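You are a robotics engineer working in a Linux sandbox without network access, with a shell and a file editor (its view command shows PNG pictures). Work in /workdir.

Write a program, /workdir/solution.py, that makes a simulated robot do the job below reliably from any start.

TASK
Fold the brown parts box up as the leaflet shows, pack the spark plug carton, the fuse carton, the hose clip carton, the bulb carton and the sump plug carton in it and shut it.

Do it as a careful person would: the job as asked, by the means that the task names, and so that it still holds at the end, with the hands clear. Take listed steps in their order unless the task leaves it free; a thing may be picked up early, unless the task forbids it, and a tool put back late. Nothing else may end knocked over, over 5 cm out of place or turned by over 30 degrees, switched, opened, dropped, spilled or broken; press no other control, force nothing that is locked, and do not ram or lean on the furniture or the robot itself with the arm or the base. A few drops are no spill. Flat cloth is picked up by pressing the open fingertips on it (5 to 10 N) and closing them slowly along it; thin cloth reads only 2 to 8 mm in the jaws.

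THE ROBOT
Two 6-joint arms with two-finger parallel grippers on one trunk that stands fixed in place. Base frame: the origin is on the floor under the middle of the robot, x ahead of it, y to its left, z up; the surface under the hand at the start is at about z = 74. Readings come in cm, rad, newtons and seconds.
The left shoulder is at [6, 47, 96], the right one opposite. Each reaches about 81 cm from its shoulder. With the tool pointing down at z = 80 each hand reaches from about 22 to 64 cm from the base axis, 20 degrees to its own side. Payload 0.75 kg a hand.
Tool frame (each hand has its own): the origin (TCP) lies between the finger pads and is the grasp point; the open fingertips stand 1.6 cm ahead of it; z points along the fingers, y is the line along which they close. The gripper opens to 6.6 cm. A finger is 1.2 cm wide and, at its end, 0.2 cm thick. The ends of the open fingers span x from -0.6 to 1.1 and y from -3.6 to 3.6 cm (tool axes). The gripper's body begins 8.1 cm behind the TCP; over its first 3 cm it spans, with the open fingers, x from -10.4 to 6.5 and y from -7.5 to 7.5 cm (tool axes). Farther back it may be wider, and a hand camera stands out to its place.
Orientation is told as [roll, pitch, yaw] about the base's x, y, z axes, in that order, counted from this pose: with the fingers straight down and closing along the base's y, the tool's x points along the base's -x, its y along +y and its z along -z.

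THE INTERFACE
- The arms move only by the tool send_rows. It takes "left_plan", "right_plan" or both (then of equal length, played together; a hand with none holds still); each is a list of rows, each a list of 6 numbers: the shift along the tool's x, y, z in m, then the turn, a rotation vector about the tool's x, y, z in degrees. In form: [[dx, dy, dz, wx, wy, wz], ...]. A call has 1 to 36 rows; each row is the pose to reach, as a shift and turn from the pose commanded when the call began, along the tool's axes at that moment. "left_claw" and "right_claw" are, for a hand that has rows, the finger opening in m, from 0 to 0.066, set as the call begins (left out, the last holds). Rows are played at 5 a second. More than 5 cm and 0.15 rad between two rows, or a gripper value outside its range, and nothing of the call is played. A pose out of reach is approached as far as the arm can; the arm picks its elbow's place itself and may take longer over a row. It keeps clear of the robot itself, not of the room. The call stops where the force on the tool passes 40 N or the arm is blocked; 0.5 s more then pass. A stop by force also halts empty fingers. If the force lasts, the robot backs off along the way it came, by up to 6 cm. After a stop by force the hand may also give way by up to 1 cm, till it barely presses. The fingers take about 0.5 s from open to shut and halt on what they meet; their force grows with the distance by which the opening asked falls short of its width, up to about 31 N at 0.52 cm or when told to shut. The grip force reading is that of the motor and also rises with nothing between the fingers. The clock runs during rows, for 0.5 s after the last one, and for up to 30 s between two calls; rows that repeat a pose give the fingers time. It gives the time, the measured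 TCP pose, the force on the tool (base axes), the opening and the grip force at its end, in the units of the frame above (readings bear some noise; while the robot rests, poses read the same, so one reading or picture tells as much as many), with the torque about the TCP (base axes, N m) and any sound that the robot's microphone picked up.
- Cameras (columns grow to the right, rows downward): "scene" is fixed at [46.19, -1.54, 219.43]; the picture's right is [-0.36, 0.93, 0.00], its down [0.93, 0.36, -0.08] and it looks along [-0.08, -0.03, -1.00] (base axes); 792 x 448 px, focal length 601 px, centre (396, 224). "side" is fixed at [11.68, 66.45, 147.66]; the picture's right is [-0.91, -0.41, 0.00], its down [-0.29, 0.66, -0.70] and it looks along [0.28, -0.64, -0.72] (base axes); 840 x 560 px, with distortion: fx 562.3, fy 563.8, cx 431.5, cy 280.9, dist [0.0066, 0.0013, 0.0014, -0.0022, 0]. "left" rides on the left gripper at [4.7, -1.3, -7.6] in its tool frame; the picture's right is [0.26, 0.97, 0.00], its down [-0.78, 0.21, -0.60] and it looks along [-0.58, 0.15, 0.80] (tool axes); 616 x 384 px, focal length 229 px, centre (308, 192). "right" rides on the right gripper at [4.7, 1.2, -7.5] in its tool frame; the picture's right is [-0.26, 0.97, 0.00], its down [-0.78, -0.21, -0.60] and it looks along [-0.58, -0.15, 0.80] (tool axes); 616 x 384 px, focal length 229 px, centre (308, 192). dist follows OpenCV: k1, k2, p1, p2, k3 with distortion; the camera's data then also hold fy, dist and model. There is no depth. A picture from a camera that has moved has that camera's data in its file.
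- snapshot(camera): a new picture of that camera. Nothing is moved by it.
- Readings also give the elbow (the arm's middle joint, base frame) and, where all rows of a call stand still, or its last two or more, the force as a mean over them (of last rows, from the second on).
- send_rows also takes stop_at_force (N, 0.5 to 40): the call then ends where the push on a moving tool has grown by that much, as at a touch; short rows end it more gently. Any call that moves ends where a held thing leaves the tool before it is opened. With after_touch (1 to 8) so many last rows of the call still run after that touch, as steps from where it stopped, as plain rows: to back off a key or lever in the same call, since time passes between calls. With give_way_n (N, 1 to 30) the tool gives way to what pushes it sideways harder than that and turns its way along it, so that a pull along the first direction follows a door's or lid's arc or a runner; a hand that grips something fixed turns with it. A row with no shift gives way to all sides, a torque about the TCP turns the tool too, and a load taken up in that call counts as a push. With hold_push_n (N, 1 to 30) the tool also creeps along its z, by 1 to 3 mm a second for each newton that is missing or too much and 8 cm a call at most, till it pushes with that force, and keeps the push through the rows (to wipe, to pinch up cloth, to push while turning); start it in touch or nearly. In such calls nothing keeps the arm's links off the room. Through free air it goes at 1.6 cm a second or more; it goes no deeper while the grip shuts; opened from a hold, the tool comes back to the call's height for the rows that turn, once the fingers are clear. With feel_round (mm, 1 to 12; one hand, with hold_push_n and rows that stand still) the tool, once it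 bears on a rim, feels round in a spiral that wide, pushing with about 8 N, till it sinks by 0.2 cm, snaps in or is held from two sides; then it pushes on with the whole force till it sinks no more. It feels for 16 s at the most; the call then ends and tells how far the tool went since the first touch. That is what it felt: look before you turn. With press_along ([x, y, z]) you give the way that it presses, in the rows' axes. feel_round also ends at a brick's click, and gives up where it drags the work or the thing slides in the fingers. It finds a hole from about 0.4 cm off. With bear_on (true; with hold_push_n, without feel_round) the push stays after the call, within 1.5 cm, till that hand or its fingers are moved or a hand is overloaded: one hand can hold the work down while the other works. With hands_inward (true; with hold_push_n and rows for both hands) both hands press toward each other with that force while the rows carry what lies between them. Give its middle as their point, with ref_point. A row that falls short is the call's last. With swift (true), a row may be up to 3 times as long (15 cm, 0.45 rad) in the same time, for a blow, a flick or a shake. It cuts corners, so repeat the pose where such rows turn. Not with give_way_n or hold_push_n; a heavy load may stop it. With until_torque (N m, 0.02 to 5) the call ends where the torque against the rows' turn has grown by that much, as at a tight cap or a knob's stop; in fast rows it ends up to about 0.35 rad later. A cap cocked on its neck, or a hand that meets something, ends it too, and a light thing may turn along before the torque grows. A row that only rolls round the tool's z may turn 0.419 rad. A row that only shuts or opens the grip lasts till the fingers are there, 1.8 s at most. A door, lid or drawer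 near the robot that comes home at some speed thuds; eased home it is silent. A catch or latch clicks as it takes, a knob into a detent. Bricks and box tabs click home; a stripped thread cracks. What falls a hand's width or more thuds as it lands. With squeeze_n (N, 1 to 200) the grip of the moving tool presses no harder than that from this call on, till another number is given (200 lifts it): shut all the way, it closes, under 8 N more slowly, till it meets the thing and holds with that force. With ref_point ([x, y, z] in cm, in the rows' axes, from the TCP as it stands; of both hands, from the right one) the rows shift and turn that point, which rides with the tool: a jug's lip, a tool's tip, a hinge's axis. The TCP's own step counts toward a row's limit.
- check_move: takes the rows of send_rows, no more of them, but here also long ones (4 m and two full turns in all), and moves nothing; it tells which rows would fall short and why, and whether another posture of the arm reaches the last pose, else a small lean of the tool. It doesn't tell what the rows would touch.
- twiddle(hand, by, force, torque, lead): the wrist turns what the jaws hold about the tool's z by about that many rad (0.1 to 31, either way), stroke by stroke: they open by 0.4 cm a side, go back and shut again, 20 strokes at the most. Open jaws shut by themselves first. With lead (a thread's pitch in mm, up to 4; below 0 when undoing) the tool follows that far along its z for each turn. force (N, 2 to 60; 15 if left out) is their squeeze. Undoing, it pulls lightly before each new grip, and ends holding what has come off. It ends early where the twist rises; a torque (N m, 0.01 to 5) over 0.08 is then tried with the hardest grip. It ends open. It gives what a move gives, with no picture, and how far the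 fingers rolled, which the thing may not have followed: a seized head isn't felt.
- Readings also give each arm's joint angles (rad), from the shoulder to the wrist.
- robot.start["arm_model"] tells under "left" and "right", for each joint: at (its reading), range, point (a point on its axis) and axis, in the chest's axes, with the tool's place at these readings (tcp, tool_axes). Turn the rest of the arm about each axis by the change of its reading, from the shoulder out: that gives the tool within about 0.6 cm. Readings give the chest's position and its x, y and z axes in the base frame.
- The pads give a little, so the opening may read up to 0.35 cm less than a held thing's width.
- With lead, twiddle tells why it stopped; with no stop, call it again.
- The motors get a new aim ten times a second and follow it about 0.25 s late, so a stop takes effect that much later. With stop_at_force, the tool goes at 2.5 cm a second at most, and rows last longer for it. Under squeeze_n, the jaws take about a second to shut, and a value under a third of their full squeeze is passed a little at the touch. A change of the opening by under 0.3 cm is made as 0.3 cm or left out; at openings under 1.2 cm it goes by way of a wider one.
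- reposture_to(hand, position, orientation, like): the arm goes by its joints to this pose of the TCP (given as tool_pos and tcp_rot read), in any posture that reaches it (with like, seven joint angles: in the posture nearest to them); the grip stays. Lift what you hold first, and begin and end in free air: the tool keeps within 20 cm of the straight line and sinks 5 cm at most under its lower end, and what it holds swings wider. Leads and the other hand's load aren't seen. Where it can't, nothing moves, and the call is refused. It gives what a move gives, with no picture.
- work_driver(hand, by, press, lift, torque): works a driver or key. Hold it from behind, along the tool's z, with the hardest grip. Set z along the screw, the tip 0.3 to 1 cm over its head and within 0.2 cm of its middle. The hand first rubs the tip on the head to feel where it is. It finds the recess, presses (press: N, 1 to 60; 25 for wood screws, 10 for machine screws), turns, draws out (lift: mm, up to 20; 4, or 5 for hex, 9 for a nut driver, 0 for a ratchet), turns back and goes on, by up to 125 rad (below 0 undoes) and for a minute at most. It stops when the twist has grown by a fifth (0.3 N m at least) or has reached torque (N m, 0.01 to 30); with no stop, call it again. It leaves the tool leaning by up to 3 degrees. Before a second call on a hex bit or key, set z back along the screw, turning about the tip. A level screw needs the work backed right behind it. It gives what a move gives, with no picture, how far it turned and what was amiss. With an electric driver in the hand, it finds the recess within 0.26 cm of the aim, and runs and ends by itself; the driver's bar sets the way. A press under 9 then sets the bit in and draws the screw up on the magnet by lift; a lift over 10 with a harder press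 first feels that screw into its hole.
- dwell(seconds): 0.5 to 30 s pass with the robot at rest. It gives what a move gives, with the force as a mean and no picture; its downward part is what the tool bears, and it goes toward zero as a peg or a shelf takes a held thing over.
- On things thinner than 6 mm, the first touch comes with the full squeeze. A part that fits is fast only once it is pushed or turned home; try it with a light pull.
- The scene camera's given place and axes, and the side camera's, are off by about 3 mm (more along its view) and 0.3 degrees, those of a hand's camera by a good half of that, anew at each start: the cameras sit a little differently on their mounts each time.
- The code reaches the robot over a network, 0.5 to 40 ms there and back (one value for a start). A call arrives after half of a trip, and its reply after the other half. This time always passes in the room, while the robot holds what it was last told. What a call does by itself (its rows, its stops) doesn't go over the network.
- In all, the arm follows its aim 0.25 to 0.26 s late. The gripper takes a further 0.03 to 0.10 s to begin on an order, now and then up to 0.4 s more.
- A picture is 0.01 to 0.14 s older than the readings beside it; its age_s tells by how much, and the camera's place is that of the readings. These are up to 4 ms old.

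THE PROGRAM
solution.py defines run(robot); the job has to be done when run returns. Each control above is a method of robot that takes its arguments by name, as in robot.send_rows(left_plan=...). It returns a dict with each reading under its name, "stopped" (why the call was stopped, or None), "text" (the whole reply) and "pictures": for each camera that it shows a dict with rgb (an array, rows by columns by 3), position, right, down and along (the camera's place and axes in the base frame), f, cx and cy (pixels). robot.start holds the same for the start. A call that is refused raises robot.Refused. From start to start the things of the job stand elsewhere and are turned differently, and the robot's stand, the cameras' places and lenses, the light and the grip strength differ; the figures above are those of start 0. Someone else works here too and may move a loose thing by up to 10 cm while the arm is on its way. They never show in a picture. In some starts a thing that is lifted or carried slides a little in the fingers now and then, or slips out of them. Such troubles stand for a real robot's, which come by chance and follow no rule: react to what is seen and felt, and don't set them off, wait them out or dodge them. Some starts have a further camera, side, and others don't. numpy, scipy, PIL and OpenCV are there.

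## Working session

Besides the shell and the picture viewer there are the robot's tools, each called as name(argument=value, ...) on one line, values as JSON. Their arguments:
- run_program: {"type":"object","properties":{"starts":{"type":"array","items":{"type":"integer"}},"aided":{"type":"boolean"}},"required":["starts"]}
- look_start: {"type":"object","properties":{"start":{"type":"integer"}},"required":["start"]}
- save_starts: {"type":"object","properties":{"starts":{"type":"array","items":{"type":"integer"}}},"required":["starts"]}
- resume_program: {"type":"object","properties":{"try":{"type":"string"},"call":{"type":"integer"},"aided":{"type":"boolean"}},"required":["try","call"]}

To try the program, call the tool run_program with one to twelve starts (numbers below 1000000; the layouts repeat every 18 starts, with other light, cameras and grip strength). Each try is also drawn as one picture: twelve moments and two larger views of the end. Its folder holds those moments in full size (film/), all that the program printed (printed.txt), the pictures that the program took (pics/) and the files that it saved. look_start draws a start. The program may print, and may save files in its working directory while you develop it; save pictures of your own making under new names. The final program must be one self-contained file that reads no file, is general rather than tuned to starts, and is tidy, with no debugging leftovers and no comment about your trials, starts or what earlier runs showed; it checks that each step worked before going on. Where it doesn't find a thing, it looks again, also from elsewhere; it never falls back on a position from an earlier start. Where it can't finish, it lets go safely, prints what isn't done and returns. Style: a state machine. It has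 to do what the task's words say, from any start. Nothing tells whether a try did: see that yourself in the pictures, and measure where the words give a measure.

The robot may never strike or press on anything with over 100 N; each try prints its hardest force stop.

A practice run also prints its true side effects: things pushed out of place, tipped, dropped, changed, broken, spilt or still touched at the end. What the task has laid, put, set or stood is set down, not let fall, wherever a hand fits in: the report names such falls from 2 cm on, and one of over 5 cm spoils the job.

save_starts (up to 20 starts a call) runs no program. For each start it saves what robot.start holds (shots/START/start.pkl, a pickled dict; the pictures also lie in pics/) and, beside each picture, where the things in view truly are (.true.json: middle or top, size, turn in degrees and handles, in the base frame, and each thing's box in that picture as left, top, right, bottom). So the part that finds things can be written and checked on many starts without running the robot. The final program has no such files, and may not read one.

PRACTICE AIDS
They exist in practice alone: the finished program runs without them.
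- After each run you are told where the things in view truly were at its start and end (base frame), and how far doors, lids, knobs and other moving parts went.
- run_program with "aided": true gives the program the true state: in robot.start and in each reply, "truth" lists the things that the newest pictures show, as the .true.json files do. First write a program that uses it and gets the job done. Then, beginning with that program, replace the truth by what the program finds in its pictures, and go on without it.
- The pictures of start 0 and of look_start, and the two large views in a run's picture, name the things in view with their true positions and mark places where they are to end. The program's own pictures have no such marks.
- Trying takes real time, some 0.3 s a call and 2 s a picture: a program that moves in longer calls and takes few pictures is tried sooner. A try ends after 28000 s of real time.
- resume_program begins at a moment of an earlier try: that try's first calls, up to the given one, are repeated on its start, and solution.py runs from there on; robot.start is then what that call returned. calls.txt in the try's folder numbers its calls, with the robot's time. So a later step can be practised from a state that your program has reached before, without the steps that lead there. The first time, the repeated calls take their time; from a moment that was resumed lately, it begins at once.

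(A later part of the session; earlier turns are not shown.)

```bash
cd /workdir; cat src/d_workplace.py; ls runs/096_start107 runs/096_start107/pics | head -150
```

```text
# ---------------------------------------------------------------- moving about the bench

NO_PUSH = np.zeros(3)
# Where the box is worked on, with y toward the front arm's side, and where hands come low around it.
Place = namedtuple('Place', 'x y room')
FOLDING_PLACE = Place(40.3, 3.6, (((-19, 19), (-24, 26)), ((-3.5, 10), (-34, 0)), ((-4.5, 4.5), (0, 38))))
PACKING_PLACE = Place(35.5, 2.5, (((-4.5, 4.5), (0, 43)),))
ROOM_FOR_BLANK = (((-17.5, 17.5), (-15.5, 27)), ((-12, 12), (-21, 33.5)))
# Offset from the blank's middle, lean away from the arm, lean across, and roll, for the left hand.
CALIBRATION_VIEWS = (((-3, 10, 15), 0.3, 0, 0), ((2, 8, 10), 0.5, 0.4, 70), ((-6, 6, 10), 0, -0.4, -70),
                     ((-3, 2, 10), 0.6, -0.3, -20), ((-2, 6, 9), 0.7, -0.6, 60), ((-4, 14, 11), 0, 0.3, 30))


class Workplace(Rig):
    """Knows where things are, and moves the hands in the box frame.

    The front arm is the one on the front wall's side, the rear arm the one on the lid's.
    """

    def __init__(self, robot):
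        super().__init__(robot)
        self.box = self.bench = self.leaflet = None
        self.cartons = [Carton(name) for name in CARTONS]
        self.packed = []

    @property
    def front(self):
        return self.arms[self.box.mirror < 0]

    @property
    def rear(self):
        return self.arms[self.box.mirror > 0]

    def other(self, arm):
        return self.arms[arm is self.arms[0]]

    def tool(self, point, fingers, x=X, finger=None, gap=OPEN, depth=1.6):
        """The pose that brings to a point the middle between the fingers, or the finger on one side."""
        axes = self.box.axes
        R = frame(axes @ fingers, axes @ x)
        y = 0 if finger is None else gap / 2 * np.sign(R[:, 1] @ axes @ finger)
        return Pose(self.box.world(point) - R @ [FINGERTIP[0], y, depth], R)

    def plan(self, arm, poses, push=None, **how):
        return arm.line(poses, push=None if push is None else self.box.axes @ push, **how)

    def go(self, arm, poses, push=None, **how):
        self.play(self.plan(arm, poses, push, **how))

    def swing(self, arm, pose, **how):
        self.play(arm.swing(pose, **how))

    def rise(self, arm, height, **how):
        self.go(arm, [arm.raised(arm.goal, height)], step=2.5, **how)

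    def draw_back(self, arm, distance, **how):
        self.go(arm, [Pose(arm.goal.p - arm.goal.R[:, 2] * distance, arm.goal.R)], step=2.5, **how)

    def relax(self, arm):
        self.go(arm, [arm.goal], NO_PUSH, rest=2)

    def reach(self, arm, pose, above, claw, tolerance=0.15):
        """Come down on a pose from above and settle there."""
        self.swing(arm, arm.raised(pose, above), claw=claw)
        self.go(arm, [pose], step=2, rest=1, learn=True)
        self.settle(arm, tolerance)

    def pinch(self, arm, what, widest=0.6):
        self.go(arm, [arm.goal], claw=0, rest=4)
        if not 0.08 < arm.gap < widest:
            raise Trouble(f'the fingers missed the {what}')

    def stand_by(self, arm):
        """Wait above the arm's own end of the blank."""
        y, height = (-18, 11) if arm is self.front else (27, 11 + 22 * sin(self.box.angle['back']))
        self.swing(arm, self.tool((0, y, height), lean(22, y * Y)))

    def hold_down(self, arm, y, tilt=30):
        """Press on the middle line of the box with closed fingers, so that it stays put."""
        def fingertips(z):
            return self.tool((0, y, z), lean(tilt, -Y if arm is self.front else Y))

        self.stand_by(self.other(arm))
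        self.swing(arm, fingertips(9.5), claw=0, rest=1)
        self.check_box_unmoved()
        self.go(arm, [fingertips(1.5)], step=2, rest=1, learn=True)
        self.settle(arm, 0.3)
        self.go(arm, [fingertips(0.4)], step=0.3, rest=1)
        self.go(arm, [arm.goal], -22 * Z, rest=2)

    def let_go(self, arm, height=9):
        self.relax(arm)
        self.rise(arm, height)

    def stow(self, *arms):
        """Take hands out over the bench's ends, where they hide nothing."""
        for arm in arms:
            if arm.goal.p[2] < TABLE + 22:
                self.rise(arm, TABLE + 22 - arm.goal.p[2])
        self.play(*(arm.swing(Pose(vec(20, 66 * arm.side, 104), TOOL_DOWN), claw=OPEN) for arm in arms))

    def obstacles(self, but=None, box=None):
        others = [each.points() for each in self.cartons if each is not but]
        return cKDTree(np.vstack([(box or self.box).surface()] + others))

    def crowding(self, arm, pose, gap, obstacles):
        """By how much the gripper comes too near to anything, at a pose and on the way down to it."""
        poses = [arm.raised(pose, height) for height in (3, 7)] + [pose]
        if not all(arm.reaches(each, 0.06) for each in poses):
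            return math.inf
        shape = np.tile(gripper_points(gap), (len(poses), 1))
        points = np.vstack([each.p + gripper_points(gap) @ each.R.T for each in poses])
        (x, _, z), up = points.T, FINGERTIP[2] - shape[:, 2]
        on_leaflet = self.leaflet[map_index(points + X * (1.5 - 0.8 * (z - TABLE))[:, None])]
        distance = np.min([obstacles.query(points, distance_upper_bound=2)[0],
                           np.hypot((x - PLATFORM_EDGE).clip(0), (z - PLATFORM_TOP).clip(0)) - 0.3,
                           np.linalg.norm((points - arm.shoulder)[:, :2], axis=1) - 11,
                           np.where(up > 2, z - TABLE - 0.6, 2), np.where(on_leaflet, -1, 2)], 0)
        return np.max(0.35 + 0.07 * up.clip(0, 10) - distance)

    def pressing(self, arm, tracks, obstacles):
        """Poses in which the closed fingertips' lower corner presses along the first of some tracks that it can.

        The obstacles are given for the beginning, the middle and the end of the way. Fingers that lean far
        over grip poorly, so they come last.
        """
        choices = [each for tilts in ((22, 32, 10), (42,), (50,)) for each in product(tracks, tilts)]
        for (points, tilt), swing in product(choices, (0, 30, -30, 60, -60, 90, -90)):
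            R = frame(lean(tilt, rot(Z * math.radians(swing)) @ (arm.shoulder - points[0]) * [1, 1, 0]), -X)
            corner = FINGERTIP - X * FINGER_HALF_WIDTH * np.clip(4 * R[2, 0], -1, 1)
            poses = [Pose(point - R @ corner, R) for point in points]
            if all(self.crowding(arm, Pose(p + 0.3 * Z, R), 0, near) < 0.1 and arm.inverse(Pose(p, R))[4] > 0.35
                   for (p, _), near in zip((poses[0], poses[len(poses) // 2], poses[-1]), obstacles)):
                return poses
        raise Trouble(f'the {arm.name} hand cannot press at {np.round(tracks[0][0]).tolist()}')

    # ---- seeing

    def overviews(self):
        """Pictures of the bench: from the fixed cameras, then from the hands, which must be stowed."""
        yield self.scene_picture()
        if 'side' in self.gains:
            yield self.picture('side')
        for arm in self.arms:
            for x, y in ((32, 40), (50, 36), (38, 14)):
                pose = Pose(vec(x, y * arm.side, TABLE), frame(lean(20, arm.side * Y), -X))
                self.swing(arm, arm.raised(pose, 24), claw=OPEN, rest=2)
                yield self.hand_picture(arm)
            self.stow(arm)

    def find_blank(self):
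        self.bench, self.leaflet = bench_maps(self.scene_picture())
        for picture in self.overviews():
            box = Box(vec(FOLDING_PLACE.x, 0, TABLE), math.pi)
            if box.search(picture, np.radians(np.arange(0, 360, 3))):
                self.box = Box(box.centre, box.yaw)
                if self.box.fit([picture], shift=(2, 4)) > 0.5:
                    return
        raise Trouble('the blank is not to be seen')

    def sight_blank(self, arm):
        """Locate the hand's camera against the blank from several poses, and its fingertips."""
        views, pictures = [], []
        for offset, away, across, roll in CALIBRATION_VIEWS:
            point = self.box.centre + vec(*offset) * [1, arm.side, 1]
            out = unit((point - arm.shoulder) * [1, 1, 0])
            axes = frame(-Z + out * away + np.cross(Z, out) * across * arm.side,
                         rot(Z * math.radians(roll * arm.side)) @ -out)
            self.swing(arm, arm.raised(Pose(point, axes), 0), claw=OPEN, rest=2)
            picture = self.hand_picture(arm)
            pictures.append(picture)
            expected = picture.project(arm.pose.p + FINGERTIP_CORNERS @ arm.pose.R.T)
            picture.slack = (2, 8)
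            if self.box.fit([picture], shift=(1e-3, 1e-3), reaches=(40, 30, 20, 12, 8, 5, 4, 3, 3)) > 0.45:
                views.append((arm.q, picture))
        self.stow(arm)
        if len(views) < 4:
            raise Trouble(f'the {arm.name} camera does not find the blank')
        return views, fingertip_pixels(pictures, expected)

    def calibrate_on_blank(self):
        shift, turn = self.calibrate([self.sight_blank(arm) for arm in self.arms])
        self.box.centre, self.box.yaw = rot(Z * turn) @ self.box.centre + shift, self.box.yaw + turn
        scene = self.scene_picture()
        scene.slack = (0.35, 0.3)
        if self.box.fit([scene], shift=(1e-3, 1e-3), reaches=(8, 6, 4, 3, 3)) < 0.5:
            raise Trouble('the blank has been moved')
        self.scene_pose = scene.pose

    def find_cartons(self):
        """Locate every carton that is not packed yet; the hands must be stowed."""
        missing = [carton for carton in self.cartons if carton not in self.packed]
        for picture in self.overviews():
            missing = [carton for carton in missing if not carton.search(picture, self.bench)]
            if not missing:
                return self.stow_all()
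        raise Trouble(f'the {missing[0].name} carton is not to be seen')

    def stow_all(self, but=None):
        out = [arm for arm in self.arms if arm is not but and abs(arm.goal.p[1]) < 62]
        if out:
            self.stow(*out)

    def look(self, ranges=None, viewer=None):
        """Update the box's pose, and the angles of the hinges named with the range each may be in.

        If an angle stays in doubt, the viewer, a free hand, looks again from higher up.
        """
        ranges, pictures = ranges or {}, []
        for again in (False, True):
            if again:
                self.rise(viewer, 7, claw=OPEN, rest=1)
            pictures += [self.hand_picture(arm) for arm in self.arms if abs(arm.goal.p[1]) < 45]
            pictures.append(self.scene_picture())
            if self.box.fit(pictures, ignore=ranges) < 0.3:
                self.find_box_again(pictures, ranges)
            lead = min([self.box.scan(pictures, hinge, *span) for hinge, span in ranges.items()], default=99)
            self.box.fit(pictures, loose=ranges, reaches=(5, 4, 3))
            if lead > 5 or viewer is None:
                break
        return self.box.angle

    def check_box_unmoved(self):
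        centre, yaw = self.box.centre, self.box.yaw
        self.look()
        if np.linalg.norm(self.box.centre - centre) + 15 * abs(wrap(self.box.yaw - yaw)) > 2.5:
            raise Trouble('the box has been moved')

    def find_box_again(self, pictures, ranges):
        for picture in pictures[::-1]:
            box = copy.deepcopy(self.box)
            if (box.search(picture, box.yaw + np.radians(np.arange(-45, 46, 3)))
                    and box.fit(pictures, ignore=ranges, shift=(2, 5)) > 0.3):
                self.box = box
                return
        raise Trouble('the box is not to be seen')

    # ---- shifting the box

    def placed(self, place, share=1.0):
        """A copy of the box that has come a share of the way to a place, square to the robot."""
        box = copy.deepcopy(self.box)
        box.centre = box.centre + share * (vec(place.x, place.y * box.mirror, TABLE) - box.centre)
        box.yaw += share * wrap(math.pi * (box.mirror > 0) - box.yaw)
        return box

    def is_at(self, place, slack):
        """Whether the box is square, and near enough to a place."""
        goal = self.placed(place)
        off = vec(*(goal.centre - self.box.centre)[:2], math.degrees(goal.yaw - self.box.yaw))
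        return (abs(off) < slack * vec(1.0, 1.1, 3.0)).all()

    def drag_box(self, place):
        """Press a fingertip of each hand on the card and slide it to a place."""
        boxes = [self.placed(place, share) for share in np.linspace(0, 1, 13)]
        obstacles = [self.obstacles(box=box) for box in boxes[::6]]
        front = (-3, 0, 3) if self.box.angle['front'] > 5 else (-15, -10, -3)
        front, rear = ((-3,), (5,)) if self.box.angle['back'] > 5 else (front, (24, 17, 10))
        paths = {arm: self.pressing(arm, [[box.world((0, y, CARD)) for box in boxes] for y in choices], obstacles)
                 for arm, choices in ((self.front, front), (self.rear, rear))}
        for arm, path in paths.items():
            self.swing(arm, arm.raised(path[0], 10), claw=0)
        self.look()
        if np.linalg.norm(self.box.centre - boxes[0].centre) > 1.5:
            return
        self.play(*(arm.line([arm.raised(path[0], 1)], step=2, rest=1, learn=True) for arm, path in paths.items()))
        self.play(*(arm.line(path[:1], step=0.3, rest=2, push=-8 * Z) for arm, path in paths.items()))
        ways = {arm: (path[-1].p - path[0].p) / max(0.7, np.linalg.norm(path[-1].p - path[0].p))
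                for arm, path in paths.items()}
        self.play(*(arm.line(path[1:] + [Pose(path[-1].p + 0.3 * ways[arm], path[-1].R)], step=2, rest=1,
                             push=5 * ways[arm] - 11 * Z) for arm, path in paths.items()))
        self.box = boxes[-1]
        self.play(*(arm.line([arm.goal], rest=2, push=NO_PUSH) for arm in paths))
        self.play(*(arm.line([arm.raised(arm.goal, 11)], step=2.5) for arm in paths))
        self.look()

    def room_needed(self, place):
        """Map of where the blank slides on its way to a place, and where the hands come low there."""
        needed = np.zeros(MAP_POINTS.shape[:2], bool)
        for share in np.linspace(0, 1, 9):
            local = self.placed(place, share).local(MAP_POINTS)
            for (x0, x1), (y0, y1) in ROOM_FOR_BLANK + place.room * int(share):
                needed |= (local[..., 0] > x0) & (local[..., 0] < x1) & (local[..., 1] > y0) & (local[..., 1] < y1)
        return needed


runs/096_start107:
calls.txt
film
film.png
pics
printed.txt
solution.py

runs/096_start107/pics:
000_left.json
000_left.png
000_right.json
000_right.png
000_scene.json
000_scene.png
000_side.json
000_side.png
004_scene.json
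004_scene.png
005_scene.json
005_scene.png
008_left.json
008_left.png
010_left.json
010_left.png
013_left.json
013_left.png
015_left.json
015_left.png
018_left.json
018_left.png
020_left.json
020_left.png
025_right.json
025_right.png
028_right.json
028_right.png
031_right.json
031_right.png
033_right.json
033_right.png
036_right.json
036_right.png
038_right.json
038_right.png
042_scene.json
042_scene.png
043_scene.json
043_scene.png
047_left.json
047_left.png
066_scene.json
066_scene.png
067_scene.json
067_scene.png
069_right.json
069_right.png
070_scene.json
070_scene.png
076_left.json
076_left.png
096_left.json
096_left.png
100_left.json
100_left.png
101_right.json
101_right.png
102_scene.json
102_scene.png
109_left.json
109_left.png
110_right.json
110_right.png
111_scene.json
111_scene.png
114_left.json
114_left.png
115_right.json
115_right.png
116_scene.json
116_scene.png
141_scene.json
141_scene.png
142_scene.json
142_scene.png
144_right.json
144_right.png
145_scene.json
145_scene.png
148_left.json
148_left.png
149_right.json
149_right.png
150_scene.json
150_scene.png
174_scene.json
174_scene.png
175_scene.json
175_scene.png
177_right.json
177_right.png
178_scene.json
178_scene.png
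181_left.json
181_left.png
182_right.json
182_right.png
183_scene.json
183_scene.png
207_scene.json
207_scene.png
208_scene.json
208_scene.png
210_right.json
210_right.png
211_scene.json
211_scene.png
214_left.json
214_left.png
215_right.json
215_right.png
216_scene.json
216_scene.png
```

```bash
cd /workdir; cat src/c_motion.py; cat dev/m.py
```

```text
# ---------------------------------------------------------------- the arms

OPEN = 6.6
FINGERTIP = vec(0.25, 0, 1.6)
FINGER_HALF_WIDTH = 0.6
FINGERTIP_CORNERS = np.array([(0.85, -OPEN / 2, 1.6), (0.85, OPEN / 2, 1.6)])
TOOL_DOWN = np.diag([-1.0, 1.0, -1.0])
LINKS = np.array([(0, 0, 0), (5.955, 0, 30), (0, 0, 30), (0, 0, 0), (0, 0, 0), (0, 0, 19.97)])
JOINT_RANGE = np.array([(-3.05, 3.05), (-1.81, 1.22), (0.04, 3.1), (-3.05, 3.05), (-1.83, 2.19), (-3.05, 3.05)])
STIFFNESS = vec(43, 265, 227, 30, 80, 20)  # N m / rad
SAG = vec(0, 0.00185, 0.0015, 0.01, 0.0035, 0)  # rad per N m of the arm's own weight
FRICTION = vec(0.0045, 0.002, 0.007, 0.003, 0.0025, 0.003)  # rad by which a joint trails its aim
FRICTION_GAIN = vec(0, 0.001, 0, 0, 0, 0)

Plan = namedtuple('Plan', 'arm rows claw push learn')


def gripper_points(gap):
    """Points on the gripper in its tool frame: rail, both cameras, wrist and fingers."""
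    blocks = (((-1.5, 2), (-7.5, 7.5), (-10, -7.2)), ((2, 6.8), (-2.6, 2.6), (-10, -7.2)),
              ((-11.2, -6.5), (-2.2, 2.2), (-13.3, -9)), ((-3, 3), (-3, 3), (-22, -10)))
    fingers = [(0.25 + across * min(0.6 + 0.32 * up, 2.7),
                side * (gap / 2 + 0.07 * up + outer * min(0.2 + 0.43 * up, 2.4)), 1.6 - up)
               for up in np.arange(0, 8.9, 0.55) for across in (-1, 0, 1) for side in (-1, 1) for outer in (0, 1)]
    return np.vstack([grid(*block, step=1.5) for block in blocks] + [fingers])


class Arm:
    """One arm: its kinematics, its calibration, and aims that make up for its soft joints."""

    def __init__(self, name, reply):
        self.name, self.side = name, 1 if name == 'left' else -1
        self.shoulder = vec(6, 47 * self.side, 96)
        self.joint_axes = np.array([-self.side * Z, Y, Y, -self.side * Z, Y, -self.side * Z])
        self.offset = np.zeros(6)  # true joint angles less the readings
        self.mount = np.zeros(6)  # shift and turn of the camera on the tool
        self.read(reply)
        self.restart()

    def read(self, reply):
        turn = Rotation.from_euler('xyz', reply[self.name + '_tcp_rot']).as_matrix()
        self.reading = Pose(vec(*reply[self.name + '_tool_pos']), turn @ TOOL_DOWN)
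        self.q = np.delete(reply[self.name + '_joint angles'], 2)
        implied = self.inverse(self.reading)
        if implied is not None and abs(implied - self.q).max() < 0.004:
            self.q = (self.q + implied) / 2
        self.force = vec(*reply[self.name + '_ft_force'])
        self.gap = reply[self.name + '_finger_gap']

    def restart(self):
        """Take the place where the arm stands as its aim, as the robot does after a stop."""
        self.wanted, self.goal = self.q, self.pose
        self.sent = self.q + self.lag(self.q, 0)
        self.bias, self.heading, self.push = np.zeros(6), np.zeros(6), np.zeros(3)
        self.learned = np.zeros(6)  # the part of the bias that has not been played yet

    def chain(self, q):
        """The tool's pose, and each joint's axis and a point on it."""
        p, R, axes, pivots = self.shoulder, np.eye(3), [], []
        for angle, axis, link in zip(q, self.joint_axes, LINKS):
            axes.append(R @ axis)
            pivots.append(p)
            R = R @ rot(axis * angle)
            p = p + R @ link
        return Pose(p, R), np.array(axes), np.array(pivots)

    def forward(self, q):
        return self.chain(q)[0]

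    @property
    def pose(self):
        return self.forward(self.q + self.offset)

    def wrist(self, pose):
        return pose.p - pose.R @ LINKS[5] - self.shoulder

    def inverse(self, pose):
        wrist, upper, lower = self.wrist(pose), np.linalg.norm(LINKS[1]), LINKS[2, 2]
        bend = (wrist @ wrist - upper ** 2 - lower ** 2) / (2 * upper * lower)
        if abs(bend) > 1:
            return None
        bend, crook = math.acos(bend), math.atan2(LINKS[1, 0], LINKS[1, 2])
        swing = math.atan2(wrist[1], wrist[0])
        tip = (math.atan2(math.hypot(*wrist[:2]), wrist[2]) - crook
               - math.atan2(lower * math.sin(bend), upper + lower * math.cos(bend)))
        M = (rot(Z * swing) @ rot(Y * (tip + bend + crook))).T @ pose.R
        return vec(swing, tip, bend + crook, math.atan2(M[1, 2], M[0, 2]), math.acos(np.clip(M[2, 2], -1, 1)),
                   math.atan2(M[2, 1], -M[2, 0])) * self.joint_axes.sum(1)

    def reaches(self, pose, margin=0.0):
        q = self.inverse(pose)
        low, high = JOINT_RANGE.T + self.offset
        return q is not None and ((q > low + margin) & (q < high - margin)).all()

    def solve(self, pose):
        """Joint readings at which the tool truly has a pose."""
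        if not self.reaches(pose):
            raise Trouble(f'the {self.name} arm cannot reach {np.round(pose.p).tolist()}')
        return self.inverse(pose) - self.offset

    def raised(self, pose, height):
        """A pose lifted by a height, and drawn toward the shoulder if it would be too far."""
        wrist = self.wrist(pose) + Z * height
        excess = max(0, math.hypot(*wrist[:2]) - math.sqrt(58 ** 2 - wrist[2] ** 2))
        return Pose(pose.p + Z * height - unit(wrist * [1, 1, 0]) * excess, pose.R)

    def lag(self, q, heading):
        """How far the joints stay behind their aims, by weight and by friction."""
        (p, R), axes, pivots = self.chain(q)
        load = np.zeros(6)
        for mass, centre, joints in ((1.2, pivots[2], 2), (0.9, pivots[3], 3), (0.9, p - R @ [1, 0, 12], 6)):
            load[:joints] += mass * 0.098 * np.cross(axes[:joints], centre - pivots[:joints])[:, 2]
        return SAG * load + heading * (FRICTION + FRICTION_GAIN * abs(load))

    def aim(self, q, push):
        """Joint aims that bring the arm to q and let its fingertips push with a force there."""
        self.heading = np.clip(self.heading + (q - self.wanted) / 0.002, -1, 1)
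        self.wanted = q
        (p, R), axes, pivots = self.chain(q)
        torque = np.cross(axes, p + R @ FINGERTIP - pivots) @ push / 100
        aims = q + self.lag(q, self.heading) + self.bias + torque / STIFFNESS
        return aims.clip(JOINT_RANGE[:, 0] + 0.012, JOINT_RANGE[:, 1] - 0.012)

    def line(self, poses, step=1.0, turn=0.1, rest=0, claw=None, push=None, learn=False):
        """Plan straight moves through poses, so many cm and rad a row, then some rows of rest."""
        rows, a = [], self.goal
        for b in poses:
            count = math.ceil(max(1, np.linalg.norm(b.p - a.p) / step, turn_between(a.R, b.R) / turn))
            whole = rotvec(a.R.T @ b.R)
            for share in np.arange(1, count + 1) / count:
                rows.append(self.solve(Pose(a.p + (b.p - a.p) * share, a.R @ rot(whole * share))))
            a = b
        self.goal = a
        return Plan(self, rows + rows[-1:] * rest, claw, push, learn)

    def swing(self, pose, rest=0, claw=None):
        """Plan a move through free air in which all joints turn evenly."""
        followed = self.q + self.lag(self.q, self.heading)
        if not self.push.any() and np.linalg.norm(self.forward(followed).p - self.forward(self.sent).p) > 1.1:
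            self.sent = followed  # the robot has cut an aim short
        way = self.solve(pose) - self.wanted
        poses = [self.forward(self.wanted + way * k / 8) for k in range(9)]
        count = math.ceil(8 * max(max(np.linalg.norm(a.p - b.p) / 3.5, turn_between(a.R, b.R) / 0.125, 0.1)
                                  for a, b in zip(poses, poses[1:])))
        self.goal, self.bias = pose, np.zeros(6)
        rows = [self.wanted + way * min(1, k / count) for k in range(1, count + rest + 1)]
        return Plan(self, rows, claw, np.zeros(3), False)

    def camera(self, on_tool, q):
        """The camera's true pose, from its told pose in the tool frame and the joint readings."""
        p, R = self.forward(q + self.offset)
        return Pose(p + R @ (on_tool.p + self.mount[:3]), R @ rot(self.mount[3:]) @ on_tool.R)


class Rig:
    """Plays the arms' plans on the robot and takes its pictures."""

    def __init__(self, robot):
        self.robot = robot
        self.arms = [Arm(name, robot.start) for name in HANDS]
        self.gains = {camera: white_balance(data) for camera, data in robot.start['pictures'].items()}
        self.scene_pose = None
        self.carrying = None  # the arm that holds a carton, and the pose in which it took it

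    def take(self, reply):
        for arm in self.arms:
            arm.read(reply)
        return reply

    def dwell(self, seconds):
        self.take(self.robot.dwell(seconds=seconds))

    def reposture(self, arm, position):
        """Go to a place with the fingers down; afterwards the arm's aim is known exactly."""
        q = arm.inverse(Pose(position, TOOL_DOWN))
        self.take(self.robot.reposture_to(hand=arm.name, position=position.tolist(), orientation=[0, 0, 0],
                                          like=np.insert(q, 2, 0).tolist()))
        arm.restart()
        arm.sent = q

    def play(self, *plans, **options):
        count = max(len(plan.rows) for plan in plans)
        before = {plan.arm: plan.arm.q for plan in plans}
        aims = []
        for arm, rows, _, push, _ in plans:
            change = 0 if push is None else push - arm.push
            pushes = [arm.push + change * min(1, (k + 1) / min(count, 3)) for k in range(count)]
            aims.append([arm.sent] + [arm.aim(rows[min(k, len(rows) - 1)], pushes[k]) for k in range(count)])
            arm.push = arm.push + change
        rows = self.subdivide(list(before), np.array(aims).swapaxes(0, 1))
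        options.update({plan.arm.name + '_claw': plan.claw / 100 for plan in plans if plan.claw is not None})
        while rows:
            rows = rows[self.send(list(before), rows[:36], options):]
        for arm, *_, learn in plans:
            trailing = (abs(arm.q - before[arm]) > 0.004) & (abs(arm.heading) > 0.9)
            arm.learned = 0.8 * (arm.wanted - arm.q) * trailing * learn
            arm.bias += arm.learned

    @staticmethod
    def subdivide(arms, aims):
        """Rows of joint aims, with rows put in where a step is longer than the robot takes."""
        rows = []
        for a, b in zip(aims, aims[1:]):
            for count in range(1, 40):
                between = [a + (b - a) * k / count for k in range(count + 1)]
                poses = [[arm.forward(row[k]) for row in between] for k, arm in enumerate(arms)]
                if all(np.linalg.norm(m.p - n.p) < 4.5 and turn_between(m.R, n.R) < 0.14
                       for each in poses for m, n in zip(each, each[1:])):
                    break
            rows += between[1:]
        return rows

    def send(self, arms, rows, options):
        """Send rows of joint aims as one call; tell how many of them are done with."""
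        plans = {}
        for k, arm in enumerate(arms):
            p, R = arm.forward(arm.sent)
            plans[arm.name + '_plan'] = [vec(*R.T @ (pose.p - p) / 100, *np.degrees(rotvec(R.T @ pose.R))).tolist()
                                         for pose in (arm.forward(row[k]) for row in rows)]
        reply = self.take(self.robot.send_rows(**plans, **options))
        for k, arm in enumerate(arms):
            arm.sent = rows[-1][k]
        if not reply['stopped']:
            return len(rows)
        lost_hold = 'left the tool' in reply['text']
        if self.carrying or not lost_hold:
            for arm in self.arms:
                arm.restart()
            raise Trouble(reply['stopped'])
        aims = np.array([arm.sent for arm in self.arms])
        for arm in self.arms:
            arm.sent = arm.q + arm.lag(arm.q, 0)
        done = int(re.search(r'in row (\d+)', reply['text'])[1])
        aims[[self.arms.index(arm) for arm in arms]] = rows[min(done, len(rows)) - 1]
        self.send(self.arms, self.subdivide(self.arms, np.array([[arm.sent for arm in self.arms], aims]))[:36], {})
        return done

    def settle(self, arm, tolerance):
        """Shift the aims until the arm's readings meet its goal."""
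        for _ in range(3):
            if np.linalg.norm(arm.pose.p - arm.goal.p) < tolerance:
                return
            if arm.force[2] > 14 and arm.pose.p[2] > arm.goal.p[2] + 0.4:
                raise Trouble(f'the {arm.name} hand has come down on something')
            short = arm.wanted - arm.q
            behind = short * arm.heading > 0
            beyond = ~behind & (abs(short) > 0.0012)
            arm.bias += short * (behind + 0.7 * beyond) - arm.learned
            arm.heading = np.where(beyond, np.sign(short), arm.heading)
            self.play(Plan(arm, [arm.wanted] * 2, None, None, False))

    def picture(self, camera, **known):
        return Picture(self.robot.snapshot(camera=camera)['pictures'][camera], self.gains[camera], **known)

    def hand_picture(self, arm):
        picture = self.picture(arm.name)
        (p, R), (eye, axes) = arm.reading, picture.pose
        picture.on_tool = Pose(R.T @ (eye - p), R.T @ axes)
        picture.pose = arm.camera(picture.on_tool, arm.q)
        picture.slack = (0.5, 1.2) if np.linalg.norm(arm.push) > 3 else (0.15, 0.4)
        return picture

    def scene_picture(self):
        return self.picture('scene', pose=self.scene_pose, slack=(0.03, 0.03))

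    def calibrate(self, sightings):
        """Fit joint offsets and camera mounts to each arm's sightings of the blank.

        Gives the shift and the turn about the origin's vertical by which the blank was misplaced.
        """
        def errors(values):
            shift, turn = vec(*values[24:26], 0), rot(Z * values[26])
            parts = [values / np.concatenate([np.repeat([0.03, 0.2, 0.004], [6, 3, 3])] * 2 + [[0.7, 0.7, 0.007]])]
            for arm, own, (views, tips) in zip(self.arms, values[:24].reshape(2, 12), sightings):
                arm.offset, arm.mount = own[:6], own[6:]
                for q, picture in views:
                    p, R = arm.camera(picture.on_tool, q)
                    parts += [(p - turn @ picture.pose.p - shift) / 0.08, rotvec(R @ (turn @ picture.pose.R).T) / 0.004]
                lens = copy.copy(picture)
                lens.pose = Pose(picture.on_tool.p + own[6:9], rot(own[9:]) @ picture.on_tool.R)
                parts.append((lens.project(FINGERTIP_CORNERS) - tips).ravel() / 0.8)
            return np.concatenate(parts)

        values = least_squares(errors, np.zeros(27), loss='soft_l1', f_scale=2, x_scale='jac').x
        if np.median(abs(errors(values))) > 1.5:
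            raise Trouble('the hand cameras disagree about the blank')
        for arm in self.arms:
            arm.goal = arm.forward(arm.wanted + arm.offset)
        return vec(*values[24:26], 0), values[26]


import sys,cv2,numpy as np
run=sys.argv[1]; ims=[cv2.resize(cv2.imread(f'/workdir/runs/{run}/pics/{n}.png'),(616,384)) for n in sys.argv[2:]]
for im,n in zip(ims,sys.argv[2:]): cv2.putText(im,n,(4,16),0,.55,(0,255,255),2)
while len(ims)%3: ims.append(ims[0]*0)
cv2.imwrite('v.png',np.vstack([np.hstack(ims[i:i+3]) for i in range(0,len(ims),3)]))
```

```bash
cd /workdir/dev; python m.py 096_start107 109_left 110_right 111_scene 114_left 115_right 116_scene 148_left 149_right 150_scene; sed -n 95,150p ../runs/096_start107/calls.txt | cut -c1-220
```

```text
95 162.2 s snapshot
96 162.2 s snapshot
97 162.2 s snapshot
98 164.2 s send_rows
99 165.1 s send_rows
100 166.1 s send_rows
101 167.6 s send_rows
102 168.8 s send_rows
103 169.4 s send_rows
104 172.8 s send_rows
105 174.9 s send_rows
106 176.0 s send_rows
107 177.6 s send_rows
108 179.3 s send_rows
109 180.5 s send_rows
110 181.6 s send_rows
111 182.7 s send_rows
112 183.8 s send_rows
113 185.1 s send_rows
114 186.3 s send_rows
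115 187.6 s send_rows
116 193.9 s send_rows
117 195.2 s send_rows
118 199.4 s send_rows
119 199.4 s snapshot
120 199.6 s snapshot
121 204.6 s send_rows
122 204.6 s snapshot
123 204.6 s snapshot
124 208.1 s send_rows
125 215.0 s send_rows
126 215.0 s snapshot
127 215.1 s snapshot
128 215.1 s snapshot
129 217.1 s send_rows
130 218.0 s send_rows
131 218.9 s send_rows
132 220.4 s send_rows
133 221.6 s send_rows
134 222.4 s send_rows
135 225.7 s send_rows
136 227.8 s send_rows
137 228.9 s send_rows
138 230.4 s send_rows
139 232.2 s send_rows
140 233.3 s send_rows
141 234.4 s send_rows
142 235.5 s send_rows
143 236.6 s send_rows
144 237.8 s send_rows
145 238.9 s send_rows
146 240.2 s send_rows
147 246.5 s send_rows
148 247.8 s send_rows
149 252.0 s send_rows
150 252.0 s snapshot
```

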